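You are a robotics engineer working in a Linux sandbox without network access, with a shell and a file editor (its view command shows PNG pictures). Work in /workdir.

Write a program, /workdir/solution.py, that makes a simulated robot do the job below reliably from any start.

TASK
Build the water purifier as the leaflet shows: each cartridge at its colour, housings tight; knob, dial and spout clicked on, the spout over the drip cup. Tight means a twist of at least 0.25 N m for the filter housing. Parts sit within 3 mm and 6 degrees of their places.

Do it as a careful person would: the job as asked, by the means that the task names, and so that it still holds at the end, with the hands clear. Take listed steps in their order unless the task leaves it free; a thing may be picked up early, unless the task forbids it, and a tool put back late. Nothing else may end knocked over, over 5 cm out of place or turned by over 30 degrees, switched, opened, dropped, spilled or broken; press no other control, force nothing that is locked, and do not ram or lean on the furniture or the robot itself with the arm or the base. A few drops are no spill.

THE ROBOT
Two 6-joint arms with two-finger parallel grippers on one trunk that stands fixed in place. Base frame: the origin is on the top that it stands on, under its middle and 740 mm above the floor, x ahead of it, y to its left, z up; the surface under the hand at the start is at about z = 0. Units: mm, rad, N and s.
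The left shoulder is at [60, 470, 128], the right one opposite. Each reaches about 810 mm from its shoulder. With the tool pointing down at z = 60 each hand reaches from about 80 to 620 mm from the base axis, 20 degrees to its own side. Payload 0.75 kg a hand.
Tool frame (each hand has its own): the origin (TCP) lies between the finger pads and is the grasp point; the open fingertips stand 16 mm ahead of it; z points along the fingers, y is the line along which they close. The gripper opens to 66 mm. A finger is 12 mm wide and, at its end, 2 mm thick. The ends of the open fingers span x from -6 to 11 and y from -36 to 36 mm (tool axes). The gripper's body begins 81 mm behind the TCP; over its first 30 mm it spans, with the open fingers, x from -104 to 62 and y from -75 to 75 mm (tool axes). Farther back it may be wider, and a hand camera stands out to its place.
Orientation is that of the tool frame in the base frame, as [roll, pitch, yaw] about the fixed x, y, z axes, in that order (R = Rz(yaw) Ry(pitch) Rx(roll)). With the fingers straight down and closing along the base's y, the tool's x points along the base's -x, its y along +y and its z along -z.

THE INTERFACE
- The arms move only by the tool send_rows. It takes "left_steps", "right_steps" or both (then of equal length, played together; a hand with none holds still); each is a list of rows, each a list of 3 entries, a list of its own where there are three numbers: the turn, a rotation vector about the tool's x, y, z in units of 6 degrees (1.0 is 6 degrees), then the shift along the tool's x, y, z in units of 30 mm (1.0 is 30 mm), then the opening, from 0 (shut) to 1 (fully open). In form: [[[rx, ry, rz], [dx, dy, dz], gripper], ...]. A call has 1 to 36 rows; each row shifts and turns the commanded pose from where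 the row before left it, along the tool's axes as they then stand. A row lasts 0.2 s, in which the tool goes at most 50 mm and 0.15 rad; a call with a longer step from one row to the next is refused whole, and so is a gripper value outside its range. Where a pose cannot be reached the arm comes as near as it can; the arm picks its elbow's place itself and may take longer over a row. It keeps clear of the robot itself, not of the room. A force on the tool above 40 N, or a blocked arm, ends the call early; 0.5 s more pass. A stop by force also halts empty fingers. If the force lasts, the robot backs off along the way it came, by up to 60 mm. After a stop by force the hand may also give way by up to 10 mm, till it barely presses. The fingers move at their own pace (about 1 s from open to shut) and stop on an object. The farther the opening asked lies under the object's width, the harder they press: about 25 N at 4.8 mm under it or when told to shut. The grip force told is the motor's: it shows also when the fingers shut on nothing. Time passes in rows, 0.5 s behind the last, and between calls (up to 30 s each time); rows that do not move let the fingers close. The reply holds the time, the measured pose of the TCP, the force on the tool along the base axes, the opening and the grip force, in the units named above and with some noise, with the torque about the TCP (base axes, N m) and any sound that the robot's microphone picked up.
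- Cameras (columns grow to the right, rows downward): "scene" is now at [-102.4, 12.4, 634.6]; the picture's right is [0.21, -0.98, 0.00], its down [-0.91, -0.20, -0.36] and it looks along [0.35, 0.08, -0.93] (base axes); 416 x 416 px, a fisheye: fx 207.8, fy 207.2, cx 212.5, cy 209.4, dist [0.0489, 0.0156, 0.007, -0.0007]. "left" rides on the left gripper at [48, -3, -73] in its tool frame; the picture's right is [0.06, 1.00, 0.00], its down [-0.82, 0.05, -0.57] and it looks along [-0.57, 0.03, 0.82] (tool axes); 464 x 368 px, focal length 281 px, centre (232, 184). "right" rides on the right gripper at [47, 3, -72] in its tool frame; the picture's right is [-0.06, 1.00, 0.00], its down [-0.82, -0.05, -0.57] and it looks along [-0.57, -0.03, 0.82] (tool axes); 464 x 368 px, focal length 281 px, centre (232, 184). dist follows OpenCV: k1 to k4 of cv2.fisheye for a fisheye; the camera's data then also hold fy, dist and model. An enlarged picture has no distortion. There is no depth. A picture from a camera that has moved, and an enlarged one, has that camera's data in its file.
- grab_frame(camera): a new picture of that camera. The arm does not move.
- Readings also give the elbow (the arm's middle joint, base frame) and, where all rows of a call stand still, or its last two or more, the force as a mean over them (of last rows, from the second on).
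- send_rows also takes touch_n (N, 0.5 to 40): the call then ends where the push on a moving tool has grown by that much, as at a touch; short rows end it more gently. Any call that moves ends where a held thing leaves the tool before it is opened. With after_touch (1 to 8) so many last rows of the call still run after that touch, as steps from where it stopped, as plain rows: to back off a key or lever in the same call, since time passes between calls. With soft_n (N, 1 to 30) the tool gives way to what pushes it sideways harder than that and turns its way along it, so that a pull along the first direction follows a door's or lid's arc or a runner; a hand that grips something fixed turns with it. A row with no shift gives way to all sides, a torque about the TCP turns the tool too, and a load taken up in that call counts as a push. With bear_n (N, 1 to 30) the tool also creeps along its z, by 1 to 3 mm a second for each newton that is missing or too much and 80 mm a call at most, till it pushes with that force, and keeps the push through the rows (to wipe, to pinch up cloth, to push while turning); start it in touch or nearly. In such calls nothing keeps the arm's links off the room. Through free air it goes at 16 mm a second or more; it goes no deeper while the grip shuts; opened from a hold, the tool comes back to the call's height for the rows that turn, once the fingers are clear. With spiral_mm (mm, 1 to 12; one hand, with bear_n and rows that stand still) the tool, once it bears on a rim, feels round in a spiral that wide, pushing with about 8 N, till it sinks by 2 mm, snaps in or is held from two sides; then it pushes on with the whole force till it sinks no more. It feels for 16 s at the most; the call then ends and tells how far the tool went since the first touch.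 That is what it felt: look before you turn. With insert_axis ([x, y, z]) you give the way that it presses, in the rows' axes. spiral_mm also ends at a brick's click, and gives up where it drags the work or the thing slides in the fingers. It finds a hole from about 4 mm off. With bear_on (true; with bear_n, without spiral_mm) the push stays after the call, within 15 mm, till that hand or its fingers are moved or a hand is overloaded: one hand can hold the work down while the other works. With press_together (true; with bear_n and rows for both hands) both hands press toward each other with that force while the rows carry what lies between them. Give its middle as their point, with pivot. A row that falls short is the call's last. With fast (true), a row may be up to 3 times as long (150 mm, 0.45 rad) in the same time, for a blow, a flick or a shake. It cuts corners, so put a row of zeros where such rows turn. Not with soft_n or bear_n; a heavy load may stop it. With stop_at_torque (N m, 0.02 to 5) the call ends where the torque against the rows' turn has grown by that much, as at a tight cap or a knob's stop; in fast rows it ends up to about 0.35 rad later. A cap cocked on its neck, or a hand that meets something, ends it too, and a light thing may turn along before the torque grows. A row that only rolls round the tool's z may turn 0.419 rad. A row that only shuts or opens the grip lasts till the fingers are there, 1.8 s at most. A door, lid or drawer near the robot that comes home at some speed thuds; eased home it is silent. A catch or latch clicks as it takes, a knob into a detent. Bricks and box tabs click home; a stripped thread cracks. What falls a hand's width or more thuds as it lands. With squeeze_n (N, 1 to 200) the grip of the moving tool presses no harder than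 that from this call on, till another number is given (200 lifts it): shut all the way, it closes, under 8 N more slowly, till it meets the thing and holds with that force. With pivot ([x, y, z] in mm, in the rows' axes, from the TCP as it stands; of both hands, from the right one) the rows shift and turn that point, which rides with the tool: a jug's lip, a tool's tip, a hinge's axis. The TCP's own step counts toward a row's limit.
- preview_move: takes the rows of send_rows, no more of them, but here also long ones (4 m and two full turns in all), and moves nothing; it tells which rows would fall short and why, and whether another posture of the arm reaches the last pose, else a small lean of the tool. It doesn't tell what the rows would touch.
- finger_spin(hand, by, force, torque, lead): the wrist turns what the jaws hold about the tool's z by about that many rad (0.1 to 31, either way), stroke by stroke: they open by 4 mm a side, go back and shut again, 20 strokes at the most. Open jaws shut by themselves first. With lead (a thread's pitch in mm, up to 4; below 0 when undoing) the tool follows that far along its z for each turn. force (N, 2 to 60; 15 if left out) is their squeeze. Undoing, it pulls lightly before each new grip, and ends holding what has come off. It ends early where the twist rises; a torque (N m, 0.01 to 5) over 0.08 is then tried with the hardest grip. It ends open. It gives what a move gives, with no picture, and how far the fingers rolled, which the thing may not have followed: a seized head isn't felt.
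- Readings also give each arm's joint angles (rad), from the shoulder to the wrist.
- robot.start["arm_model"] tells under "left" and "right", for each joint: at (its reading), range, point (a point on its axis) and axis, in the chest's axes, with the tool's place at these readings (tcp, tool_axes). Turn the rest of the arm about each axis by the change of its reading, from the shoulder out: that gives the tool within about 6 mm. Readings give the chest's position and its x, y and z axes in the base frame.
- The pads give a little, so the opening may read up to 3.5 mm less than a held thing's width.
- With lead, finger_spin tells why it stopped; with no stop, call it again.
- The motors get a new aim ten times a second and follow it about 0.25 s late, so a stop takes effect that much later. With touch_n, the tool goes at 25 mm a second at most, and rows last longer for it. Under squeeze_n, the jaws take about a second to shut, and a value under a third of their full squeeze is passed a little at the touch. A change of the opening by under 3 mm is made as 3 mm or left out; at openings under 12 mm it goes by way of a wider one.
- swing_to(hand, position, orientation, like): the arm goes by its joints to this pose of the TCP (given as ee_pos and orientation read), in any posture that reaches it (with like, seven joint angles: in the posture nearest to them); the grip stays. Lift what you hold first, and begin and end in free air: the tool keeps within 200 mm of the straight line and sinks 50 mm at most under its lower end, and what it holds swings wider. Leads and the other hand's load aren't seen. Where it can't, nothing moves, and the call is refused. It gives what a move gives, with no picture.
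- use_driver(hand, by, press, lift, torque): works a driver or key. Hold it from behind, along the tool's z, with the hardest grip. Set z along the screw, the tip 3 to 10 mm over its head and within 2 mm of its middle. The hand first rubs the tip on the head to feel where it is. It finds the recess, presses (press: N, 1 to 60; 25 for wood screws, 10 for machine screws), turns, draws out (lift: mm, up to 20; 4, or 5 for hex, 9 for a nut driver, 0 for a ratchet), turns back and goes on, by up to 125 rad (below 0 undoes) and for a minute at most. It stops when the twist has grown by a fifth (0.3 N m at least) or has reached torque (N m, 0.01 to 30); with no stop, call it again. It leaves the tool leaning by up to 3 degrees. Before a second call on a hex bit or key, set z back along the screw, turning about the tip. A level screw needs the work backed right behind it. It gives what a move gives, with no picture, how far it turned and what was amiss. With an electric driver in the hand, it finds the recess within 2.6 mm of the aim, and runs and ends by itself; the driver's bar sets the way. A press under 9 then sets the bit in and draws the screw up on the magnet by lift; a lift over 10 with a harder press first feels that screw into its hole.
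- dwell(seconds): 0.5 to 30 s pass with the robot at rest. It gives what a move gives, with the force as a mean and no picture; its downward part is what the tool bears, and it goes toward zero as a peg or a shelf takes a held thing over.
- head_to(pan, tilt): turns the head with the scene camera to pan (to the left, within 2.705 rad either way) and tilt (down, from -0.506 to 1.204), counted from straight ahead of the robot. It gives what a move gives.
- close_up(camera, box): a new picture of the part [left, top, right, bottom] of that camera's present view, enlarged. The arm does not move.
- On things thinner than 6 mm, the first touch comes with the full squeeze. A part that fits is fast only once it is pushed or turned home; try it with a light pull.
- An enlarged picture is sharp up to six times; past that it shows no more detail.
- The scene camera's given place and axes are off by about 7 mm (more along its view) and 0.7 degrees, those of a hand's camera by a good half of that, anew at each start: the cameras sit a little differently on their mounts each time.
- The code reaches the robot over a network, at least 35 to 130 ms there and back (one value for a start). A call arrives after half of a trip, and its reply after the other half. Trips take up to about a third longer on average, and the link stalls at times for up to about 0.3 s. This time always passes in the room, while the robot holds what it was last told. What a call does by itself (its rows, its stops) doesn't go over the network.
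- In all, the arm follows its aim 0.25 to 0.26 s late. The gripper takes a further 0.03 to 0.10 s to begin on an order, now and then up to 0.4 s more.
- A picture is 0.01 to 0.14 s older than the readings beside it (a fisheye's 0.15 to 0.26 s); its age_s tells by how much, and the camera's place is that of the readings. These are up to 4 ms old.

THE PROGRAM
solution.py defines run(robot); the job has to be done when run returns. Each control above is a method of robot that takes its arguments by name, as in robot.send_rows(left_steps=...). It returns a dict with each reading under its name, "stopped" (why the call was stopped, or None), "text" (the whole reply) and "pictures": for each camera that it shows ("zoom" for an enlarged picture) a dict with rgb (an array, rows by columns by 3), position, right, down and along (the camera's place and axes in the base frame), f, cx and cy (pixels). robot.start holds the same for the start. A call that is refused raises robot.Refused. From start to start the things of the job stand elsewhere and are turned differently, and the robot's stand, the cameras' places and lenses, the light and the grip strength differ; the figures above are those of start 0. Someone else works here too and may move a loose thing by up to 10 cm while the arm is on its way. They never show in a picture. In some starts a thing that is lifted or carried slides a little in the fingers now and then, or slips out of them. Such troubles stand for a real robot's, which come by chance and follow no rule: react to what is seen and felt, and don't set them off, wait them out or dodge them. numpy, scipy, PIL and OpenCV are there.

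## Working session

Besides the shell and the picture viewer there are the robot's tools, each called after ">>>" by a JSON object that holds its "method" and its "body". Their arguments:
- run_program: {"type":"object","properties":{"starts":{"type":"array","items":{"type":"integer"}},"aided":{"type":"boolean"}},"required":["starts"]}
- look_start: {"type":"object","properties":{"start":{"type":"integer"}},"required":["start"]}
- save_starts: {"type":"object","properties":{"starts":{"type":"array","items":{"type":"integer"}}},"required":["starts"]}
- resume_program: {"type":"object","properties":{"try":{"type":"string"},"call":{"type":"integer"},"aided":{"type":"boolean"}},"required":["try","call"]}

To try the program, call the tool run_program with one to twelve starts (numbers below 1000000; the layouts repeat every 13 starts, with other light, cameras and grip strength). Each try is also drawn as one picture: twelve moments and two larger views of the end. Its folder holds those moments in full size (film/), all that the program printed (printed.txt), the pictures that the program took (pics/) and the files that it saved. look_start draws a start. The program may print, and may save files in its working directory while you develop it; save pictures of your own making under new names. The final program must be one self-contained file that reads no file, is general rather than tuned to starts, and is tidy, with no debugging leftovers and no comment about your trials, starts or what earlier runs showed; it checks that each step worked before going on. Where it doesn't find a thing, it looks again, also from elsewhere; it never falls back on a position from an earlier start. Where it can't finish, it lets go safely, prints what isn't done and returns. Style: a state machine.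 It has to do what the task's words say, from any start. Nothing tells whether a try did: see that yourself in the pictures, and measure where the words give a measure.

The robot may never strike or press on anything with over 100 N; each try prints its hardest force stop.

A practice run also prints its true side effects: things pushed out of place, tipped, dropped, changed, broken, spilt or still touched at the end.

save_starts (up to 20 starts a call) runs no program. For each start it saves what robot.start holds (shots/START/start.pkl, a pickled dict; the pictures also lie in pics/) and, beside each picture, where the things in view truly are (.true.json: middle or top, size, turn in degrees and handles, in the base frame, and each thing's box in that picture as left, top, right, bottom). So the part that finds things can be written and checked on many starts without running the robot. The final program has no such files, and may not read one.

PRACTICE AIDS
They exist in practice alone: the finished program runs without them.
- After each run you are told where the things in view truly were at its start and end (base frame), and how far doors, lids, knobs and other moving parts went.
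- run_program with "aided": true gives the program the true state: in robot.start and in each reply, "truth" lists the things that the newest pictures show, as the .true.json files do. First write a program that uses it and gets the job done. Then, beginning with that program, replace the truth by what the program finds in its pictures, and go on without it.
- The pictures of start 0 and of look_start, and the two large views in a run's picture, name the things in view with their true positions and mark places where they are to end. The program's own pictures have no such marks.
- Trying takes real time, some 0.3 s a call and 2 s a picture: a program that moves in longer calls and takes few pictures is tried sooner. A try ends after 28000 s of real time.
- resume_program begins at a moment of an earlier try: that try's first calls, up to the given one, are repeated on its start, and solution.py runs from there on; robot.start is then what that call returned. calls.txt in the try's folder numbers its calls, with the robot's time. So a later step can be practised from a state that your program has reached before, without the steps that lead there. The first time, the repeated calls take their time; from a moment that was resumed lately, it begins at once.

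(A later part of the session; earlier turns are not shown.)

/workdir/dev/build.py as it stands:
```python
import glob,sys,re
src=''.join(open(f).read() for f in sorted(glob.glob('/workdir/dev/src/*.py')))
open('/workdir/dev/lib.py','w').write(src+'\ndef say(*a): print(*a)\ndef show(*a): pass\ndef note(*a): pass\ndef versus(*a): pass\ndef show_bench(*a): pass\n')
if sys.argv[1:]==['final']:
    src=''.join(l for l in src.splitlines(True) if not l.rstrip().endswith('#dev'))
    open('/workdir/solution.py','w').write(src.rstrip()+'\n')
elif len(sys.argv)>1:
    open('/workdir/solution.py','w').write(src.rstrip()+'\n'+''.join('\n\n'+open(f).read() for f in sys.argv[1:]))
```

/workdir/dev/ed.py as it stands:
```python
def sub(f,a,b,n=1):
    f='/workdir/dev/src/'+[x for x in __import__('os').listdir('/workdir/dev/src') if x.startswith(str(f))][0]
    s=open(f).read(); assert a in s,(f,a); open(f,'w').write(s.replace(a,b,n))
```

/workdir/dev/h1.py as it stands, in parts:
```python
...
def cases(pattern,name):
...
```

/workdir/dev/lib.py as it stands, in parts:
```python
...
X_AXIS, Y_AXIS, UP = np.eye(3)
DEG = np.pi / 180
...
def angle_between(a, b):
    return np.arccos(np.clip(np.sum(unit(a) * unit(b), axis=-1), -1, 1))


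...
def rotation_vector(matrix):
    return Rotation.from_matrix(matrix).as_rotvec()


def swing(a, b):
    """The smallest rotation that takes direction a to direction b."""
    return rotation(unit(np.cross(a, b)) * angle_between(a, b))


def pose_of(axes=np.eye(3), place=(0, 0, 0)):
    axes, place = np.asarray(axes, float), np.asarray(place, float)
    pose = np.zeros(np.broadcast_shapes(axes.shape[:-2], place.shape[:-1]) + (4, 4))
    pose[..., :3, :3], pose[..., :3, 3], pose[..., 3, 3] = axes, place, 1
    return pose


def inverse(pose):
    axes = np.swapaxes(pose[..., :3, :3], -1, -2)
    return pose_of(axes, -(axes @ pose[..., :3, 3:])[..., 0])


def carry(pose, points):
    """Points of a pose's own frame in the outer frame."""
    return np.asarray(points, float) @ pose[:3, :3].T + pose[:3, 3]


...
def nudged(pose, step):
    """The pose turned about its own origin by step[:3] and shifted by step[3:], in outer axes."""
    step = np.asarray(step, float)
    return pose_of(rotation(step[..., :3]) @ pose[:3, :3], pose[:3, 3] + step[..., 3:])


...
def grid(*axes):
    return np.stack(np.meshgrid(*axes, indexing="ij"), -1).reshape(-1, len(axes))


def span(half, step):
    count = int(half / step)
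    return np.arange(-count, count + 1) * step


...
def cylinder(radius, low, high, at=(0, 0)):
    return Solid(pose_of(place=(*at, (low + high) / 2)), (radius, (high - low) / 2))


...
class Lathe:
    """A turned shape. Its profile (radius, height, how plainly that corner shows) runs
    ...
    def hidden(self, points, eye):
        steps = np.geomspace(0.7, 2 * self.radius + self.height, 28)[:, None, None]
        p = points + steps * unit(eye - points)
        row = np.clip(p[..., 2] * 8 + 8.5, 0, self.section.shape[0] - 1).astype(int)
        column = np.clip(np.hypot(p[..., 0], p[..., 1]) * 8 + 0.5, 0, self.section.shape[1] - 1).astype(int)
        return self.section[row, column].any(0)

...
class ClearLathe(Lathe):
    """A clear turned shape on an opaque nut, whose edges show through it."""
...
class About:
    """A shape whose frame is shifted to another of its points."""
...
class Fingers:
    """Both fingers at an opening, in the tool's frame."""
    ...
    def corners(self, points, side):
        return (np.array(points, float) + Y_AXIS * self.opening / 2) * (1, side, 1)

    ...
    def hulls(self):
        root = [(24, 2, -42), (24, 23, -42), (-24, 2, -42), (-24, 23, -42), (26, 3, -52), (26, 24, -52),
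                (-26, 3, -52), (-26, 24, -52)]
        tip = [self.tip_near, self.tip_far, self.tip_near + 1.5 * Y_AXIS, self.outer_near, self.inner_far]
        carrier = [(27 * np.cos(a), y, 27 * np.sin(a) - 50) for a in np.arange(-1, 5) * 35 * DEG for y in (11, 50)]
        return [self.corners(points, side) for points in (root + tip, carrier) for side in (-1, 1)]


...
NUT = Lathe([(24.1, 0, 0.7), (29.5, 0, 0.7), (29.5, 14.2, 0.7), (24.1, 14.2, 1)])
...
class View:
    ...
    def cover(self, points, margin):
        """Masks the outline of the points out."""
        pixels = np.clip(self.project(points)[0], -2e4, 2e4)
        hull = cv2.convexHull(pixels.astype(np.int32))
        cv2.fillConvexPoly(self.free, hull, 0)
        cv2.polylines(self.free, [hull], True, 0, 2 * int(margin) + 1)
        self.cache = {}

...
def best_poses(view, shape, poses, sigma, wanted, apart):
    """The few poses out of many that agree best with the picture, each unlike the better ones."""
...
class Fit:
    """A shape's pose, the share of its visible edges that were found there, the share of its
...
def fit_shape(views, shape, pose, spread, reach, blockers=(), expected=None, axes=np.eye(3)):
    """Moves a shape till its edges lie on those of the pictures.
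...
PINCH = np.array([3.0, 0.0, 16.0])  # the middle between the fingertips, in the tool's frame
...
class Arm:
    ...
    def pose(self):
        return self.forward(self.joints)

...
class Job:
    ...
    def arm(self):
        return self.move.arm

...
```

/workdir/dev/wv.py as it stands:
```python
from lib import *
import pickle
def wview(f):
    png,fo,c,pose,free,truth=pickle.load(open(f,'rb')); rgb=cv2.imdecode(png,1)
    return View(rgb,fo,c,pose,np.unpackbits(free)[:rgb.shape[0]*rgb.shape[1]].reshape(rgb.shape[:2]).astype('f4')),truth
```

View /tmp/a.png

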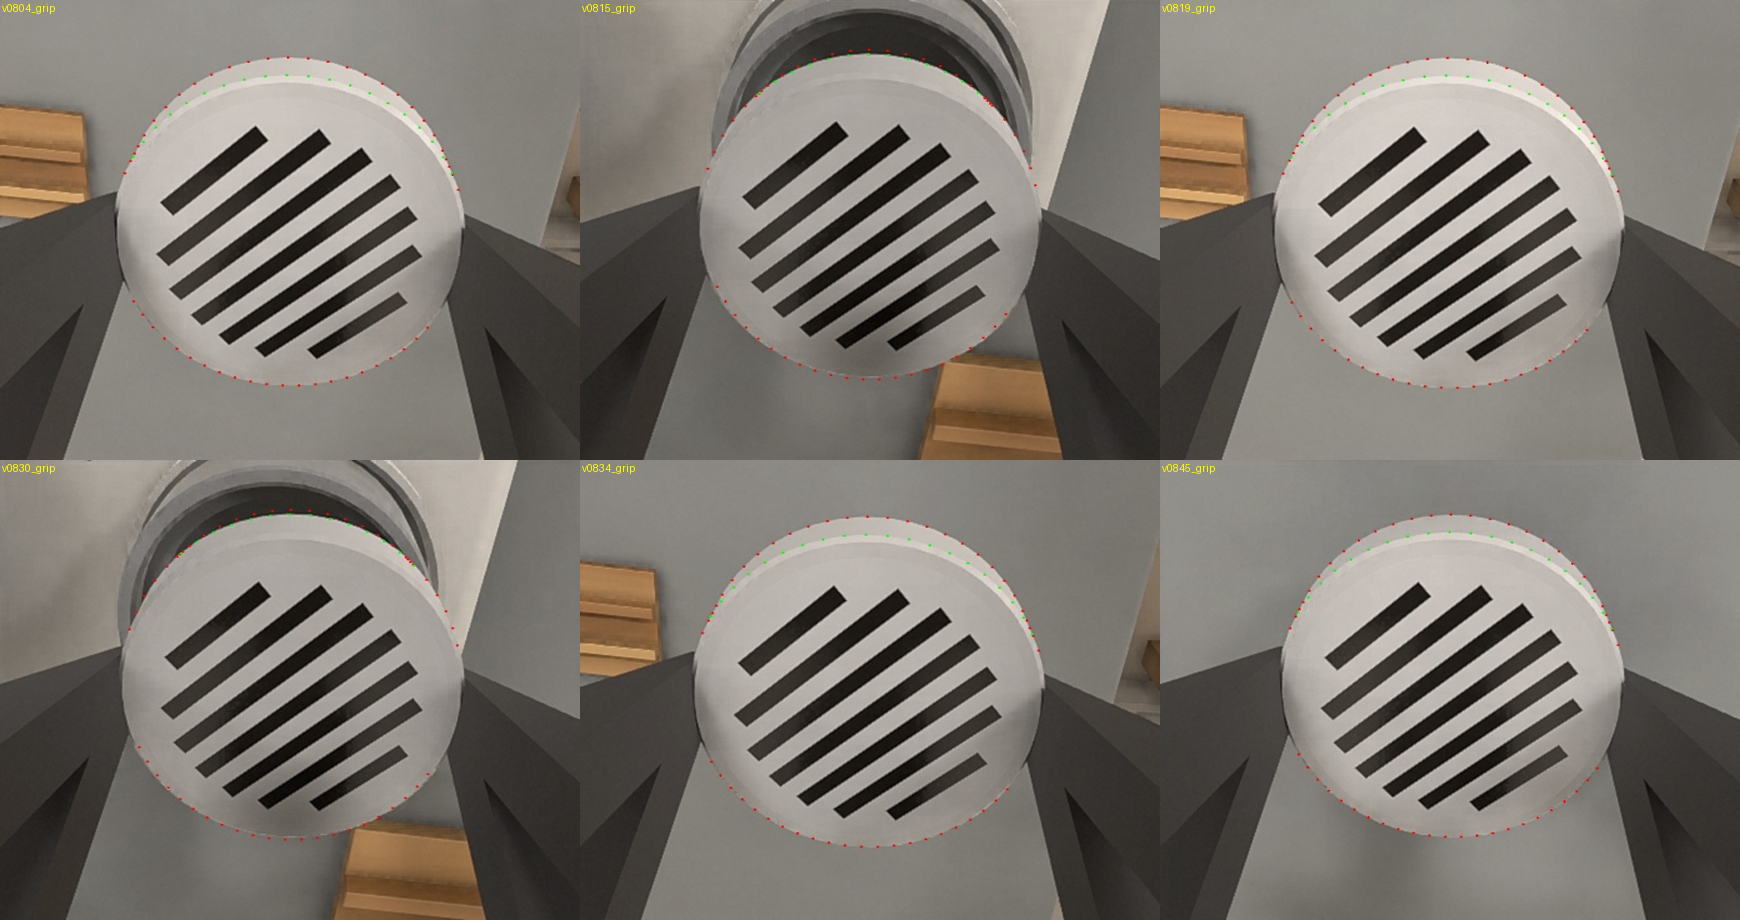

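```bash
cd /workdir/dev; cp -r src src_v3; cat > /tmp/e.py <<'E'
from ed import sub
sub(20,'''    """A clear turned shape on an opaque nut, whose edges show through it."""

    def __init__(self, profile, nut, within):
        super().__init__(profile, within=within)
        self.nut = nut
        self.solids, self.blinds = [cylinder(self.profile[3, 0], 0, self.height)] + nut.solids, nut.blinds

    def edges(self, eye):
        rows = super().edges(eye)
        rows[rows[:, 2] >= self.height - 3, 9] *= 0.3
        return np.concatenate([rows[rows[:, 2] > self.nut.height + 1], self.nut.edges(eye)])
''','''    """A clear turned shape on an opaque nut. The edges of the nut and of the hollow show through it."""

    def __init__(self, profile, hollow, nut, within):
        super().__init__(profile, within=within)
        self.hollow, self.nut = hollow, nut
        self.solids, self.blinds = self.solids + nut.solids, nut.blinds
        self.radius = nut.radius

    def edges(self, eye):
        nut = self.nut.edges(eye)
        nut[:, 9] *= 0.6
        rows = np.concatenate([super().edges(eye), self.hollow.edges(eye)])
        return np.concatenate([rows[~self.nut.hidden(rows[:, :3], eye)], nut])
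''')
sub(20,'''NUT = Lathe([(24.1, 0, 0.7), (29.5, 0, 0.7), (29.5, 14.2, 0.7), (24.1, 14.2, 1)])
HOUSING = ClearLathe([(24.1, 0, 0), (29.5, 0, 0), (29.5, 14.2, 0), (27.2, 14.2, 0), (26.8, 110, 0.2), (25, 113, 0),
                      (0, 113, 0), (0, 110, 0), (24.1, 110, -1)], NUT, within=(20, 35, 106))
''','''NUT = Lathe([(23.9, 0, 0.5), (29.3, 0, 0.5), (29.3, 14, 0.5), (23.9, 14, 1)])
HOLLOW = Lathe([(0, 14, -1), (23.7, 14, -1), (23.7, 105.6, 0.7), (21.4, 108, 0), (0, 108, -1)])
HOUSING = ClearLathe([(0, 14, -1), (27, 14, -1), (27, 107, 0), (26.2, 110, 0), (24, 112.2, 0), (21, 113, 0),
                      (0, 113, -1)], HOLLOW, NUT, within=(20, 35, 104))
''')
sub(20,'''        return [self.corners(points, side) for points in (root + tip, carrier) for side in (-1, 1)]''',
'''        slide = grid((-22, 22), (3, 52), (-52, -78))
        return [self.corners(points, side) for points in (root + tip, carrier, slide) for side in (-1, 1)]''')
sub(30,'''    """A shape's pose, the share of its visible edges that were found there, the share of its
    edges that is visible, and the information matrix of a step from that pose."""
    pose: np.ndarray
    found: float = 0.0
''','''    """A shape's pose, the shares of its visible edges and of its outline that were found there,
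    the share of its edges that is visible, and the information matrix of a step from that pose."""
    pose: np.ndarray
    found: float = 0.0
    outline: float = 0.0
''')
sub(30,'''information, pull, found, visible = np.zeros((6, 6)), np.zeros(6), 0.0, 0.0''','''information, pull, found, visible = np.zeros((6, 6)), np.zeros(6), np.zeros(2), np.full(2, 1e-9)''')
sub(30,'''                found += edges[:, 9] @ np.minimum(belief.max(1) / 0.5, 1)
                visible += edges[:, 9].sum()
''','''                weights = np.array([edges[:, 9], edges[:, 9] == 1])
                found += weights @ np.minimum(belief.max(1) / 0.5, 1)
                visible += weights.sum(1)
''')
sub(30,'''Fit(pose, found / visible, visible / total, information)''','''Fit(pose, *(found / visible), visible[0] / total, information)''')
E
PYTHONPATH=. python3 /tmp/e.py; python3 build.py; cat > h6.py <<'E'
from h1 import *
import lib,time
lib.say=lambda *a:0
C=[c for c in cases('029*','filter') if 'base' not in c[0]]
def wide(w):
    return None
ims=[]
for i,(w,job,view,t,fix,near) in enumerate(C):
    for hull in Fingers(54 if 'grip' in w else 66).hulls(): view.cover(carry(view.pose@inverse(job.arm.mount),hull),3+view.f/140)
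    t0=time.time()
    if 'grip' in w:
        tool=view.pose@inverse(job.arm.mount); grip=job.grip
        if grip is None: continue
        pinch=pose_of(place=carry(inverse(grip),PINCH)); shape=About(HOUSING,pinch[:3,3])
        slides=grid([0],span(.3,.035),[0],span(24,1.5),[0],span(24,1.5))
        start=grip@pinch; start[1,3]+=0
        guesses=best_poses(view,shape,tool@nudged(start,slides),1.5,3,3)
        fits=[fit_shape([view],shape,g,[.015,.04,.015,2,.7,2],2,axes=tool[:3,:3]) for g in [tool@start]+guesses]
        out=[]
        for f in fits:
            p=f.pose@inverse(pinch); out.append('%.2f/%.2f %s t%.0f'%(f.found,f.outline,(carry(p,UP*56.5)-carry(fix,t['centre'])).round().astype(int),angle_between(p[:3,2],UP)/DEG))
        print(i,w[24:],'tilt',t['tilt'],' | '.join(out),'%.1fs'%(time.time()-t0))
E
python3 h6.py
```

```text
1 7/w0396_grip.pkl tilt 91 0.50/0.49 [ 0 -1 -3] t90 | 0.50/0.65 [-8  1  4] t100 | 0.76/0.89 [-6  1 -3] t91 | 0.44/0.57 [-5  1  4] t99 0.2s
2 7/w0398_grip.pkl tilt 0 0.63/0.71 [-1  0  0] t0 | 0.40/0.40 [ -2   3 -10] t4 | 0.63/0.71 [-1  0  0] t0 | 0.44/0.46 [-2  1 -5] t2 0.2s
5 7/w0475_grip.pkl tilt 91 0.80/0.81 [-4 -2 -2] t92 | 0.60/0.60 [-2 -2 -9] t90 | 0.45/0.48 [  2   0 -19] t92 | 0.79/0.81 [-4 -2 -2] t93 0.2s
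6 7/w0477_grip.pkl tilt 1 0.71/0.75 [-1  0 -3] t1 | 0.51/0.49 [-15   8   3] t2 | 0.41/0.39 [-16   9  10] t6 | 0.42/0.40 [-16   9  10] t5 0.2s
9 7/w0541_grip.pkl tilt 92 0.75/0.77 [-4 -2 -1] t92 | 0.58/0.59 [-3  0 -5] t91 | 0.27/0.24 [  8  11 -32] t80 | 0.34/0.34 [  2   6 -19] t98 0.2s
10 7/w0543_grip.pkl tilt 1 0.63/0.67 [-3 -3 -4] t3 | 0.32/0.33 [-20  19  11] t10 | 0.45/0.46 [-13  11   5] t7 | 0.28/0.30 [-21  22  12] t13 0.2s
13 7/w0567_grip.pkl tilt 0 0.56/0.54 [-4 -1 -1] t0 | 0.56/0.55 [-4 -1 -1] t0 | 0.39/0.47 [-4 -1 -1] t5 | 0.56/0.55 [-4 -1 -1] t0 0.2s
14 7/w0569_grip.pkl tilt 1 0.71/0.78 [ 0 -1  0] t0 | 0.71/0.78 [ 0 -1  0] t0 | 0.71/0.77 [ 0 -1  0] t0 | 0.51/0.57 [-1  0 -8] t3 0.2s
17 7/w0612_grip.pkl tilt 3 0.70/0.78 [-1  1 -1] t2 | 0.54/0.55 [  3   2 -17] t7 | 0.57/0.59 [  3   2 -16] t7 | 0.62/0.57 [-1  1 -3] t2 0.2s
18 7/w0614_grip.pkl tilt 1 0.72/0.77 [-1  1  0] t1 | 0.39/0.30 [  6   3 -33] t9 | 0.42/0.33 [  6   2 -33] t9 | 0.72/0.76 [-1  1  0] t1 0.2s
21 9/w0274_grip.pkl tilt 1 0.49/0.59 [ 3  3 20] t1 | 0.65/0.70 [3 3 4] t1 | 0.65/0.70 [3 3 4] t1 | 0.65/0.70 [3 3 4] t1 0.2s
22 9/w0276_grip.pkl tilt 1 0.55/0.66 [-2  1 15] t0 | 0.69/0.74 [-2  1  0] t1 | 0.69/0.74 [-2  1  0] t1 | 0.69/0.74 [-2  1  0] t1 0.2s
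23 9/w0280_grip.pkl tilt 24 0.71/0.79 [4 3 3] t24 | 0.71/0.79 [4 3 3] t23 | 0.43/0.55 [12  3 -5] t18 | 0.46/0.58 [13  2 -6] t18 0.2s
24 9/w0290_grip.pkl tilt 1 0.72/0.78 [-3  1  0] t1 | 0.72/0.79 [-3  1  0] t1 | 0.73/0.79 [-3  1  0] t1 | 0.72/0.79 [-3  1  0] t1 0.2s
28 9/w0346_grip.pkl tilt 91 0.68/0.80 [6 2 5] t92 | 0.61/0.83 [ 4  1 10] t99 | 0.46/0.57 [-2 -6 11] t101 | 0.68/0.80 [6 2 5] t92 0.2s
29 9/w0348_grip.pkl tilt 1 0.64/0.77 [ -1   1 112] t0 | 0.64/0.77 [ -1   1 112] t0 | 0.51/0.49 [ -1   1 104] t2 | 0.51/0.71 [  1  -2 113] t4 0.2s
30 9/w0364_grip.pkl tilt 12 0.19/0.41 [19  3  5] t35 | 0.29/0.24 [-7  3 -9] t33 | 0.52/0.79 [27  4 15] t45 | 0.30/0.26 [ -6   3 -10] t33 0.2s
31 9/w0374_grip.pkl tilt 3 0.44/0.45 [  8   3 -10] t3 | 0.61/0.72 [6 3 1] t2 | 0.55/0.71 [4 3 4] t4 | 0.44/0.54 [ 4  3 -6] t3 0.2s
34 9/w0401_grip.pkl tilt 0 0.52/0.53 [12  3 -4] t1 | 0.43/0.46 [16  3  1] t9 | 0.36/0.40 [17  3  4] t12 | 0.32/0.31 [27  3 -5] t15 0.2s
35 9/w0403_grip.pkl tilt 0 0.50/0.50 [  1   2 103] t1 | 0.37/0.37 [ -2   9 107] t11 | 0.44/0.38 [  1   2 108] t5 | 0.66/0.70 [  5  -7 111] t2 0.2s
36 9/w0420_grip.pkl tilt 31 0.33/0.36 [  5   3 -10] t31 | 0.50/0.65 [ 9  2 -1] t34 | 0.50/0.58 [11  3 -3] t37 | 0.29/0.29 [ 20   3 -12] t46 0.2s
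37 9/w0430_grip.pkl tilt 0 0.20/0.22 [ 13  -7 108] t1 | 0.24/0.31 [ 14 -10 132] t5 | 0.46/0.58 [ 18 -18 123] t16 | 0.49/0.59 [ 19 -19 118] t10 0.2s
38 9/w0451_grip.pkl tilt 130 0.05/0.07 [  9   5 -57] t32 | 0.14/0.19 [ 26   4 -59] t32 | 0.11/0.14 [ 23   5 -80] t37 | 0.14/0.20 [ 26   4 -59] t31 0.2s
39 9/w0461_grip.pkl tilt 98 0.14/0.18 [ 32  21 -45] t1 | 0.16/0.21 [ 48  32 -52] t17 | 0.16/0.20 [ 49  33 -57] t3 | 0.20/0.25 [ 36  28 -50] t13 0.2s
42 9/w0490_grip.pkl tilt 91 0.78/0.85 [7 4 4] t91 | 0.39/0.40 [  5   3 -14] t102 | 0.44/0.50 [  5   4 -14] t96 | 0.41/0.45 [  5   3 -17] t98 0.2s
44 0/w0364_grip.pkl tilt 0 0.81/0.89 [2 2 1] t0 | 0.81/0.89 [2 2 1] t0 | 0.47/0.48 [ 9  2 -1] t4 | 0.48/0.50 [11  3 -8] t1 0.2s
45 0/w0366_grip.pkl tilt 1 0.68/0.76 [0 0 0] t1 | 0.68/0.76 [0 0 0] t1 | 0.68/0.76 [0 0 0] t1 | 0.67/0.76 [0 0 0] t1 0.2s
48 0/w0405_grip.pkl tilt 91 0.49/0.49 [5 2 0] t92 | 0.51/0.76 [ 3 -1  2] t93 | 0.52/0.79 [3 0 0] t90 | 0.45/0.48 [ 6  4 -1] t93 0.2s
49 0/w0408_grip.pkl tilt 4 0.54/0.54 [  2  -8 111] t1 | 0.46/0.44 [  2  -6 106] t1 | 0.45/0.39 [ 2 -6 99] t2 | 0.42/0.38 [ -1 -16  96] t13 0.2s
50 0/w0424_grip.pkl tilt 35 0.48/0.40 [ 6  1 -5] t37 | 0.58/0.79 [3 2 2] t35 | 0.53/0.81 [9 2 8] t45 | 0.58/0.78 [3 2 2] t35 0.2s
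51 0/w0434_grip.pkl tilt 0 0.27/0.21 [ -5   1 103] t0 | 0.46/0.68 [ -8  -8 116] t10 | 0.19/0.24 [-10 -12 110] t10 | 0.48/0.67 [ -8  -7 124] t11 0.2s
52 0/w0450_grip.pkl tilt 38 0.33/0.42 [  8   1 -11] t36 | 0.59/0.90 [3 2 1] t38 | 0.61/0.86 [3 1 2] t38 | 0.44/0.37 [ 6  1 -6] t41 0.2s
53 0/w0460_grip.pkl tilt 3 0.50/0.52 [ 2  1 -4] t1 | 0.67/0.85 [4 1 1] t3 | 0.50/0.52 [ 2  1 -4] t1 | 0.59/0.66 [ 1  1 -7] t1 0.2s
56 0/w0486_grip.pkl tilt 0 0.78/0.86 [2 1 1] t0 | 0.78/0.86 [2 1 1] t0 | 0.54/0.60 [ 3  1 -5] t3 | 0.78/0.86 [2 1 1] t0 0.2s
57 0/w0488_grip.pkl tilt 0 0.71/0.79 [  3  -3 113] t0 | 0.71/0.79 [  3  -3 113] t0 | 0.71/0.79 [  3  -3 113] t0 | 0.71/0.79 [  3  -3 113] t0 0.2s
58 0/w0504_grip.pkl tilt 18 0.39/0.51 [-1  1 -3] t24 | 0.43/0.57 [ 9  0 -4] t22 | 0.46/0.60 [ 8  0 -4] t21 | 0.44/0.58 [ 9  0 -4] t22 0.2s
59 0/w0514_grip.pkl tilt 6 0.49/0.52 [ 3  1 -4] t4 | 0.71/0.75 [3 1 2] t6 | 0.42/0.46 [ -3  -1 -24] t7 | 0.38/0.43 [ -3  -1 -19] t5 0.2s
62 0/w0545_grip.pkl tilt 0 0.82/0.91 [2 1 2] t0 | 0.82/0.91 [2 1 2] t0 | 0.82/0.91 [2 1 2] t0 | 0.53/0.60 [ 3  1 -4] t3 0.2s
63 0/w0547_grip.pkl tilt 0 0.68/0.76 [  1   2 112] t1 | 0.60/0.65 [  1   2 110] t0 | 0.69/0.76 [  1   2 112] t1 | 0.42/0.50 [  1   2 117] t4 0.2s
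64 0/w0563_grip.pkl tilt 14 0.24/0.33 [-5 -1  1] t25 | 0.43/0.54 [ 7 -1 -2] t16 | 0.40/0.51 [ 9  0 -4] t19 | 0.36/0.42 [  0   0 -25] t12 0.2s
65 0/w0573_grip.pkl tilt 8 0.39/0.38 [ 5  0 -5] t2 | 0.26/0.24 [  1  -1 -24] t4 | 0.33/0.33 [  0   0 -17] t2 | 0.33/0.32 [  0   0 -13] t1 0.2s
68 0/w0606_grip.pkl tilt 0 0.81/0.90 [2 1 2] t0 | 0.81/0.90 [2 1 2] t0 | 0.81/0.90 [2 1 2] t0 | 0.81/0.90 [2 1 2] t0 0.2s
69 0/w0608_grip.pkl tilt 0 0.71/0.79 [  3   0 114] t1 | 0.71/0.79 [  3   0 114] t1 | 0.71/0.79 [  3   0 114] t1 | 0.71/0.79 [  3   0 114] t1 0.2s
```

```bash
cd /workdir/dev; cat > h6.py <<'E'
from h1 import *
import lib,time
lib.say=lambda *a:0
C=[c for c in cases('029*','filter') if 'base' not in c[0]]
for i,(w,job,view,t,fix,near) in enumerate(C):
    for hull in Fingers(54 if 'grip' in w else 66).hulls(): view.cover(carry(view.pose@inverse(job.arm.mount),hull),3+view.f/140)
    t0=time.time()
    if 'grip' in w and i not in (38,39):
        tool=view.pose@inverse(job.arm.mount); grip=job.grip
        if grip is None: continue
        pinch=pose_of(place=carry(inverse(grip),PINCH)); shape=About(HOUSING,pinch[:3,3])
        start=grip@pinch
        R=swing(start[:3,2],start[:3,2]*(1,0,1)); start=nudged(start,np.r_[rotation_vector(R),0,0,0]); start[1,3]-=(start@inverse(pinch))[1,3]
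        out=[]
        for sigma,n,step in ((1.5,3,1.5),(1.5,10,1.5),(2.5,10,2),(1.0,10,1.5)):
            slides=grid([0],span(.3,.035),[0],span(12,step),[0],span(24,step))
            guesses=best_poses(view,shape,tool@nudged(start,slides),sigma,n,2.5)
            fits=[fit_shape([view],shape,g,[.015,.04,.015,2,.7,2],2,axes=tool[:3,:3]) for g in guesses]
            f=max(fits,key=lambda f:f.outline)
            p=f.pose@inverse(pinch); out.append('%d:%.2f %s t%.0f'%([g is f for g in fits].index(True),f.outline,(carry(p,UP*56.5)-carry(fix,t['centre'])).round().astype(int),angle_between(p[:3,2],UP)/DEG))
        print(i,w[24:31],'tilt',t['tilt'],' | '.join(out),'%.1fs'%(time.time()-t0),'y %.1f'%(inverse(tool)@p)[1,3])
E
python3 h6.py
```

```text
1 7/w0396 tilt 91 0:0.89 [-6  1 -3] t91 | 0:0.89 [-6  1 -3] t91 | 3:0.67 [ 0 -2  3] t97 | 0:0.89 [-6  1 -3] t91 0.7s y 2.1
2 7/w0398 tilt 0 1:0.71 [-1  0  0] t0 | 1:0.71 [-1  0  0] t0 | 3:0.58 [ 1 -4  1] t6 | 1:0.71 [-1  0  0] t0 0.7s y 1.9
5 7/w0475 tilt 91 0:0.54 [  0   0 -13] t91 | 7:0.81 [-4 -2 -2] t93 | 6:0.55 [  0   0 -13] t91 | 2:0.82 [-4 -2 -2] t92 0.7s y -1.0
6 7/w0477 tilt 1 1:0.77 [-1 -1 -3] t2 | 1:0.77 [-1 -1 -3] t2 | 5:0.58 [-9  3  0] t2 | 0:0.77 [-1 -1 -3] t2 0.7s y -0.7
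9 7/w0541 tilt 92 2:0.77 [-4 -2 -1] t92 | 6:0.77 [-4 -1 -1] t92 | 5:0.43 [  1   4 -11] t106 | 2:0.77 [-4 -2 -1] t92 0.7s y 0.3
10 7/w0543 tilt 1 2:0.67 [-3 -3 -4] t3 | 2:0.67 [-3 -3 -4] t3 | 1:0.52 [-11   9   3] t4 | 1:0.67 [-3 -3 -4] t3 0.7s y 0.1
13 7/w0567 tilt 0 0:0.55 [-4 -1 -1] t0 | 7:0.55 [-4 -1 -1] t0 | 6:0.55 [-4 -1 -1] t0 | 0:0.55 [-4 -1 -1] t0 0.8s y 0.8
14 7/w0569 tilt 1 1:0.78 [ 0 -1  0] t0 | 5:0.78 [ 0 -1  0] t0 | 1:0.78 [ 0 -1  0] t0 | 0:0.78 [ 0 -1  0] t0 0.7s y 0.8
17 7/w0612 tilt 3 1:0.78 [-1  1 -1] t2 | 3:0.78 [ 3  2 -1] t2 | 0:0.78 [ 3  2 -1] t2 | 2:0.78 [ 3  2 -1] t2 0.7s y 0.0
18 7/w0614 tilt 1 0:0.76 [-1  1  0] t1 | 0:0.76 [-1  1  0] t1 | 0:0.76 [-1  1  0] t1 | 0:0.76 [-1  1  0] t1 0.7s y 0.5
21 9/w0274 tilt 1 1:0.70 [3 3 4] t1 | 1:0.70 [3 3 4] t1 | 1:0.70 [3 3 4] t1 | 1:0.70 [3 3 4] t1 0.8s y 0.7
22 9/w0276 tilt 1 0:0.74 [-2  1  0] t1 | 3:0.74 [-2  1  0] t1 | 8:0.74 [-2  1  0] t1 | 8:0.74 [-2  1  0] t1 0.8s y 0.7
23 9/w0280 tilt 24 1:0.57 [13  2 -6] t18 | 9:0.79 [4 3 3] t24 | 0:0.58 [13  2 -6] t18 | 2:0.79 [4 3 3] t24 0.8s y 1.0
24 9/w0290 tilt 1 0:0.78 [-3  1  0] t1 | 4:0.79 [-3  1  0] t1 | 5:0.79 [-3  1  0] t1 | 8:0.79 [-3  1  0] t1 0.8s y 1.0
28 9/w0346 tilt 91 0:0.83 [ 4  1 10] t99 | 0:0.83 [ 4  1 10] t99 | 6:0.84 [ 4  1 10] t99 | 1:0.83 [ 4  1 10] t99 0.8s y -0.2
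29 9/w0348 tilt 1 0:0.77 [ -1   1 112] t0 | 3:0.80 [ -1   2 112] t2 | 0:0.77 [ -1   1 112] t0 | 4:0.79 [ -2   4 112] t4 0.8s y 0.2
30 9/w0364 tilt 12 0:0.77 [27  4 15] t45 | 0:0.77 [27  4 15] t45 | 0:0.79 [27  4 15] t45 | 0:0.77 [27  4 15] t45 0.8s y -0.1
31 9/w0374 tilt 3 2:0.82 [4 4 4] t4 | 2:0.82 [4 4 4] t4 | 1:0.82 [4 4 4] t4 | 0:0.82 [4 4 4] t4 0.8s y 0.7
34 9/w0401 tilt 0 0:0.46 [16  3  1] t9 | 6:0.53 [12  3  2] t5 | 1:0.49 [18  2  0] t1 | 5:0.95 [4 2 3] t0 0.8s y -0.0
35 9/w0403 tilt 0 1:0.70 [  5  -7 111] t2 | 6:0.77 [  5  -7 112] t1 | 7:0.77 [  5  -7 112] t1 | 0:0.70 [  5  -7 111] t2 0.8s y 0.1
36 9/w0420 tilt 31 2:0.60 [10  2 -2] t36 | 5:0.65 [ 9  2 -1] t33 | 2:0.65 [ 9  2 -1] t34 | 5:0.68 [8 2 0] t31 0.8s y -0.6
37 9/w0430 tilt 0 0:0.51 [ 18 -16 117] t2 | 9:0.83 [ 22 -21 118] t22 | 8:0.69 [ 21 -20 123] t20 | 5:0.69 [ 21 -19 119] t15 0.8s y -1.5
42 9/w0490 tilt 91 1:0.69 [ 7  3 -5] t94 | 1:0.69 [ 7  3 -5] t94 | 5:0.72 [ 6  4 -2] t94 | 3:0.69 [ 7  3 -5] t94 0.8s y -1.1
44 0/w0364 tilt 0 2:0.89 [2 2 1] t0 | 2:0.89 [2 2 1] t0 | 7:0.89 [2 2 1] t0 | 0:0.89 [2 2 1] t0 0.9s y -1.1
45 0/w0366 tilt 1 0:0.76 [0 0 0] t1 | 3:0.76 [0 0 0] t1 | 4:0.77 [0 0 0] t1 | 3:0.76 [0 0 0] t1 0.9s y -1.1
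48 0/w0405 tilt 91 1:0.81 [ 4 -1 -2] t88 | 1:0.81 [ 4 -1 -2] t88 | 5:0.81 [ 4 -1 -2] t87 | 0:0.81 [ 4 -1 -2] t88 0.8s y -1.0
49 0/w0408 tilt 4 2:0.74 [  3  -6 112] t4 | 2:0.74 [  3  -6 112] t4 | 4:0.73 [  2  -7 112] t3 | 1:0.74 [  3  -6 112] t4 0.8s y 0.7
50 0/w0424 tilt 35 0:0.81 [9 1 8] t45 | 0:0.81 [9 1 8] t45 | 3:0.81 [9 1 8] t45 | 0:0.81 [9 1 8] t45 0.8s y -1.0
51 0/w0434 tilt 0 0:0.65 [ -7  -8 116] t10 | 9:0.77 [ -4   1 113] t3 | 7:0.67 [ -8 -10 120] t10 | 5:0.79 [ -4   0 113] t3 0.9s y 1.7
52 0/w0450 tilt 38 0:0.90 [3 2 1] t38 | 0:0.90 [3 2 1] t38 | 3:0.89 [3 2 2] t38 | 0:0.90 [3 2 1] t38 0.8s y -1.0
53 0/w0460 tilt 3 0:0.85 [4 1 1] t3 | 3:0.89 [1 2 1] t7 | 0:0.85 [4 1 1] t3 | 2:0.89 [1 2 1] t7 0.8s y -0.3
56 0/w0486 tilt 0 1:0.86 [2 1 1] t0 | 1:0.86 [2 1 1] t0 | 0:0.86 [2 1 1] t0 | 1:0.86 [2 1 1] t0 0.9s y -0.6
57 0/w0488 tilt 0 1:0.79 [  3  -3 113] t0 | 1:0.79 [  3  -3 113] t0 | 4:0.79 [  3  -3 113] t0 | 1:0.79 [  3  -3 113] t0 0.9s y -0.7
58 0/w0504 tilt 18 0:0.84 [3 1 2] t17 | 0:0.84 [3 1 2] t17 | 0:0.84 [3 1 2] t17 | 7:0.84 [3 1 2] t17 0.9s y 1.4
59 0/w0514 tilt 6 2:0.75 [3 1 2] t6 | 2:0.75 [3 1 2] t6 | 4:0.45 [ -2  -1 -25] t5 | 9:0.75 [3 1 2] t6 0.9s y 1.4
62 0/w0545 tilt 0 1:0.91 [2 1 2] t0 | 5:0.91 [2 1 2] t0 | 2:0.91 [3 1 2] t0 | 3:0.91 [2 1 2] t0 0.8s y 0.2
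63 0/w0547 tilt 0 0:0.76 [  1   2 112] t1 | 7:0.76 [  1   2 112] t1 | 7:0.76 [  1   2 112] t1 | 7:0.76 [  1   2 112] t1 0.8s y 0.3
64 0/w0563 tilt 14 0:0.51 [ 9  0 -4] t18 | 4:0.59 [4 1 2] t12 | 4:0.53 [6 0 1] t11 | 3:0.59 [5 0 2] t12 0.9s y 0.5
65 0/w0573 tilt 8 0:0.33 [ -1  -2 -18] t4 | 9:0.60 [2 0 2] t12 | 2:0.37 [  0  -1 -29] t4 | 3:0.61 [2 0 2] t11 0.9s y 1.5
68 0/w0606 tilt 0 0:0.90 [2 1 2] t0 | 3:0.90 [2 1 2] t0 | 4:0.90 [2 1 2] t0 | 4:0.90 [2 1 2] t0 0.9s y -0.0
69 0/w0608 tilt 0 1:0.79 [  3   0 114] t1 | 1:0.79 [  3   0 114] t1 | 5:0.79 [  3   0 114] t1 | 1:0.79 [  3   0 114] t1 0.8s y -0.2
```

```bash
cd /workdir/dev; python3 build.py; (python3 p2.py 0 1 2 3 4 5 6 > /tmp/p_a.txt &  python3 p2.py 7 8 9 10 11 12 > /tmp/p_b.txt; wait); cat /tmp/p_a.txt /tmp/p_b.txt; cat sp1.py
```

```text
{40: 50, 54: 50, 10: 419}
0 se l0.9/7 | se l1.2/0 | se l0.9/0 | se r2.4/0 | ca r2.2/0 | me r1.8/23 | fi r1.9/7 [r277,0] | fi r1.1/56 [r277,0] | fi r1.3/75> r1.5/23 [l277,0] | dia r1.2/7 | kno r1.6/30> l2.0/23 | cup r2.2/7> l1.3/37 | gri l1.6/15 | col l0.6/43 | spo FAIL 11
1 se l1.8/0> r1.1/0 | se l0.6/0 | se l0.9/0 | se r2.1/15 | ca r1.9/23 | me r1.7/15 | fi r1.4/36 [r277,0] | fi r1.0/65 [r277,0] | fi r1.3/75> r1.5/15 [l277,0] | dia r1.9/15 | kno r2.0/23 | cup r1.1/37 | gri l2.2/0 | col l1.3/24 | spo r1.3/15h91>90 l1.9/15h90 12
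2 se l1.5/0 | se l1.4/0 | se l0.9/7 | se r1.9/30 | ca r2.2/7 | me r2.4/0 | fi r1.8/24 [l277,0] | fi r1.5/65> r1.5/37 [l277,0] | fi r0.9/75 [r277,0] | dia r0.7/15 | kno r1.5/15 | cup r1.6/15 | gri r1.2/23 | col r1.5/23 | spo r2.2/0h91 8
3 se l0.3/7 | se l1.2/0 | se l1.5/0 | se r1.5/37 | ca r1.8/23 | me r1.9/30 | fi r1.5/24 [l277,0] | fi r0.8/30 [l97,8] | fi r1.2/47 [l277,0] | dia r1.5/23 | kno r1.7/23 | cup r1.7/23 | gri l2.2/0 | col l1.7/15 | spo r0.9/42h88 6
4 se l1.5/0 | se l1.1/7 | se l1.8/0> r1.3/0 | se r1.9/30 | ca r2.2/15 | me r2.4/0 | fi r1.9/23 [r277,0] | fi r1.3/42 [l277,0] | fi r0.6/85 [r277,0] | dia r1.4/23 | kno r1.9/15 | cup r1.8/23 | gri l1.6/15> r1.7/15 | col r1.4/15 | spo r2.2/0h90 10
5 se l1.1/7 | se l2.2/0> r1.0/7 | se l2.2/0> r1.4/0 | se r2.0/30 | ca r2.2/15 | me r2.4/0 | fi r1.5/42 [r127,8] | fi r1.0/43 [l112,8] | fi r1.4/42 [r277,0] | dia r1.5/23 | kno r1.9/15 | cup r2.0/15 | gri l1.0/36 | col r1.3/15 | spo r2.2/0h91 8
6 se l1.5/0 | se l1.0/7 | se l2.0/0> r1.4/0 | se r1.9/30 | ca r2.2/15 | me r2.3/7 | fi r1.3/48 [r127,8] | fi r1.4/65> r1.3/37 [l277,0] | fi r1.4/42 [r277,0] | dia r1.5/23 | kno r2.0/15 | cup r2.1/0 | gri r1.1/30 | col r1.3/15 | spo r2.2/0h91 8
{40: 50, 54: 50, 10: 419}
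7 se l1.1/7 | se l1.2/0 | se l0.8/0 | se r2.2/15 | ca r2.3/0 | me r1.9/15 | fi r1.9/7 [r277,0] | fi r1.5/36 [r277,0] | fi r1.0/85> r1.7/15 [r277,0] | dia r0.9/23> l1.9/15 | kno r1.1/7 | cup r1.3/30> l1.0/37 | gri l1.0/37 | col l2.4/0> r0.3/42 | spo r1.2/37h92 11
8 se l1.3/0 | se l1.3/0 | se l0.8/0 | se r2.1/15 | ca r2.1/0 | me r1.9/24 | fi r1.8/15 [l277,0] | fi r1.3/48 [l277,0] | fi r1.4/30 [l277,0] | dia r0.5/36> l1.9/15 | kno l1.1/7 | cup r2.4/0> l0.5/37 | gri l1.3/30 | col r0.9/24> r-0.1/43 | spo r0.1/65h51 10
9 se l0.8/0 | se l1.2/0 | se l1.1/0 | se r1.9/23 | ca r2.2/0 | me r2.2/15 | fi r1.9/7 [r277,0] | fi r0.9/48 [r277,0] | fi r1.5/36 [l277,0] | dia r1.6/15 | kno r2.1/23 | cup r2.0/15 | gri l2.1/7> r1.1/30 | col l1.5/30 | spo r1.4/30h92>90 l1.4/30h92 8
10 se l1.0/0 | se l1.4/0 | se l1.5/0 | se r1.6/37 | ca r1.8/23 | me r2.0/30 | fi r1.1/48 [l277,0] | fi r1.4/65> l1.5/37 [l277,0] | fi r1.0/65 [l277,0] | dia r1.0/30 | kno r2.0/15 | cup r1.8/23 | gri l1.9/7 | col l1.8/15 | spo r1.2/43h92 9
11 se l1.5/0 | se l1.3/0 | se l1.7/0> r1.3/0 | se r1.5/36 | ca r2.1/15 | me r2.4/0 | fi r0.9/56 [l277,0] | fi r1.0/75> r1.0/48 [l277,0] | fi r1.2/56 [r277,0] | dia r1.2/23 | kno r1.6/15 | cup r2.1/7 | gri l1.0/23 | col r1.0/30 | spo r2.2/0h91 11
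12 se l2.1/0> r1.4/0 | se l2.1/0> r1.4/0 | se l1.1/0 | se r2.4/0 | ca r2.4/0 | me r2.2/15 | fi r2.1/7 [r277,0] | fi r1.0/75 [r277,0] | fi r1.2/85> r1.9/23 [l277,0] | dia r2.0/15 | kno l1.4/30 | cup l0.8/48 | gri l2.2/0 | col l1.7/24 | spo r0.9/37h92 10
from p1 import *
rig=FakeRig(st)
def fam(name):
    out=[]
    if name=='A':
        for lean in np.arange(-60,91,10)*DEG:
            for flip in (0,1):
                for at in ((1.5,0,93),(0,0,75)):
                    ax=tool_axes(flip*np.pi,lean*(1-2*flip)); out.append((pose_of(ax,np.array(at)-ax@(PINCH-7*UP)),lean,flip*np.pi))
    else:
        h={'S':20,'T':55}[name]
        for b in np.arange(24)*15*DEG:
            for lean in np.r_[np.arange(20,96,10),-np.arange(20,96,10)]*DEG:
                ax=tool_axes(b,lean); out.append((pose_of(ax,UP*h-ax@(PINCH-7*UP)),lean,b))
    G=np.array([o[0] for o in out]); w={'A':10,'T':10,'S':22}[name]
    ok=np.ones(len(G),bool)
    tube=[s for s in SPOUT.solids]
    for d in (0,10,20,35,50):
        ok&=clearance(spread_over(backed(G,d),hand_points(w+24)),tube)>5
    ok&=clearance(spread_over(G,hand_points(w)[FINGER_POINTS:]),tube)>8
    if name!='A': ok&=clearance(spread_over(G,hand_points(w)),tube[2:])>4
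    return G[ok],np.array([o[1:] for o in out])[ok],w
F={n:fam(n) for n in 'AST'}; print({n:len(f[0]) for n,f in F.items()})
for k in range(13):
    parts,B=true_parts(truth(k)); sp=parts[-1]
    for p in parts[:-1]: p.pose=B@p.seat
    solids=[s.placed(B) for s in BASE.solids]+[s for o in parts[:-1] for s in o.solids]
    goal=B@sp.seat; line='%2d base %4d stub %s peg %s arch %4d |'%(k,heading(B)/DEG,goal[:2,3].round(),sp.pose[:2,3].round(),heading(sp.pose)/DEG)
    for n,(G,info,w) in F.items():
        for a in rig.arms:
            t=stance_quality(a,sp.pose@G,45,w+24,solids); c=stance_quality(a,goal@G,25,w+24,solids)
            anyy=np.max([stance_quality(a,goal@pose_of(turn(2,y*DEG))@G,25,w+24,solids) for y in range(-45,226,15)],0)
            f=lambda x:'%.1f'%x.max() if x.max()>-9 else ' - '
            line+=' %s%s:%s/%s=%s(%s)'%(n,a.side[0],f(t),f(c),f(np.minimum(t,c)),f(np.minimum(t,anyy)))
    print(line,flush=True)
```

```bash
cd /workdir/dev; python3 sp1.py
```

```text
{'A': 58, 'S': 231, 'T': 177}
 0 base  156 stub [143.  53.] peg [ 347. -156.] arch  166 | Al: - /1.5= - ( - ) Ar:1.9/ - = - (1.1) Sl: - / - = - ( - ) Sr:1.9/ - = - ( - ) Tl: - / - = - ( - ) Tr:1.9/ - = - ( - )
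 1 base   87 stub [215. 120.] peg [ 326. -231.] arch -170 | Al: - /1.7= - ( - ) Ar:2.0/ - = - (1.3) Sl:0.4/1.7= - (0.4) Sr:1.9/ - = - ( - ) Tl:1.3/1.8= - (1.3) Tr:1.9/ - = - ( - )
 2 base  -94 stub [ 327. -135.] peg [ 245. -227.] arch  173 | Al: - / - = - ( - ) Ar:1.9/1.7=1.7(1.9) Sl: - / - = - ( - ) Sr:1.9/1.8=1.8(1.8) Tl:1.2/ - = - ( - ) Tr:1.9/1.9=1.8(1.9)
 3 base   13 stub [390. 117.] peg [ 363. -155.] arch  167 | Al: - /1.7= - ( - ) Ar:1.9/1.6= - (1.4) Sl:1.8/1.8= - (1.8) Sr:1.9/ - = - (1.1) Tl:1.7/1.8= - (1.7) Tr:1.9/ - = - (1.4)
 4 base  -89 stub [ 405. -164.] peg [ 305. -291.] arch  177 | Al: - / - = - ( - ) Ar:2.0/1.7=1.7(2.0) Sl: - / - = - ( - ) Sr:2.0/1.8=1.8(1.8) Tl: - / - = - ( - ) Tr:1.9/1.8=1.8(1.8)
 5 base -103 stub [ 407. -187.] peg [ 361. -274.] arch -180 | Al: - / - = - ( - ) Ar:2.0/1.7=1.7(2.0) Sl: - / - = - ( - ) Sr:1.9/1.8=1.8(1.8) Tl: - / - = - ( - ) Tr:1.9/1.9=1.9(1.9)
 6 base  -82 stub [ 439. -165.] peg [ 263. -267.] arch -174 | Al: - / - = - ( - ) Ar:2.0/1.7=1.7(2.0) Sl: - / - = - ( - ) Sr:1.9/1.8=1.8(1.8) Tl:1.2/ - = - ( - ) Tr:1.9/1.8=1.8(1.8)
 7 base -170 stub [147. -49.] peg [ 349. -158.] arch  161 | Al: - / - = - ( - ) Ar:1.9/1.3=1.2(1.3) Sl: - / - = - ( - ) Sr:1.9/0.9=0.9(0.9) Tl: - / - = - ( - ) Tr:1.9/1.1=1.1(1.1)
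 8 base -179 stub [139.   5.] peg [ 282. -175.] arch  153 | Al: - /0.6= - ( - ) Ar:1.9/ - = - (1.2) Sl:1.1/ - = - ( - ) Sr:1.9/0.4=0.4(0.4) Tl:1.2/ - = - (0.5) Tr:1.9/0.8=0.8(0.8)
 9 base    3 stub [452.   6.] peg [ 263. -190.] arch  167 | Al: - /1.7= - ( - ) Ar:1.9/1.7=1.1(1.7) Sl:1.1/1.6= - (1.1) Sr:1.9/ - = - (1.4) Tl:1.4/1.7= - (0.7) Tr:1.9/ - = - (1.7)
10 base   -3 stub [434.  96.] peg [ 398. -113.] arch  173 | Al: - /1.7= - ( - ) Ar:1.9/1.6=1.4(1.4) Sl:1.8/1.8= - (1.8) Sr:1.9/ - = - (1.3) Tl:1.7/1.8= - (1.7) Tr:1.8/ - = - (1.7)
11 base -100 stub [ 369. -134.] peg [ 295. -230.] arch -179 | Al: - / - = - ( - ) Ar:2.0/1.7=1.7(2.0) Sl: - / - = - ( - ) Sr:1.9/1.8=1.8(1.8) Tl:1.4/ - = - ( - ) Tr:1.9/1.8=1.8(1.8)
12 base   98 stub [372.  78.] peg [ 361. -274.] arch -180 | Al: - /1.7= - ( - ) Ar:2.0/ - = - (1.6) Sl: - /2.0= - ( - ) Sr:1.9/ - = - ( - ) Tl: - /1.8= - ( - ) Tr:1.9/0.4= - (0.4)
```

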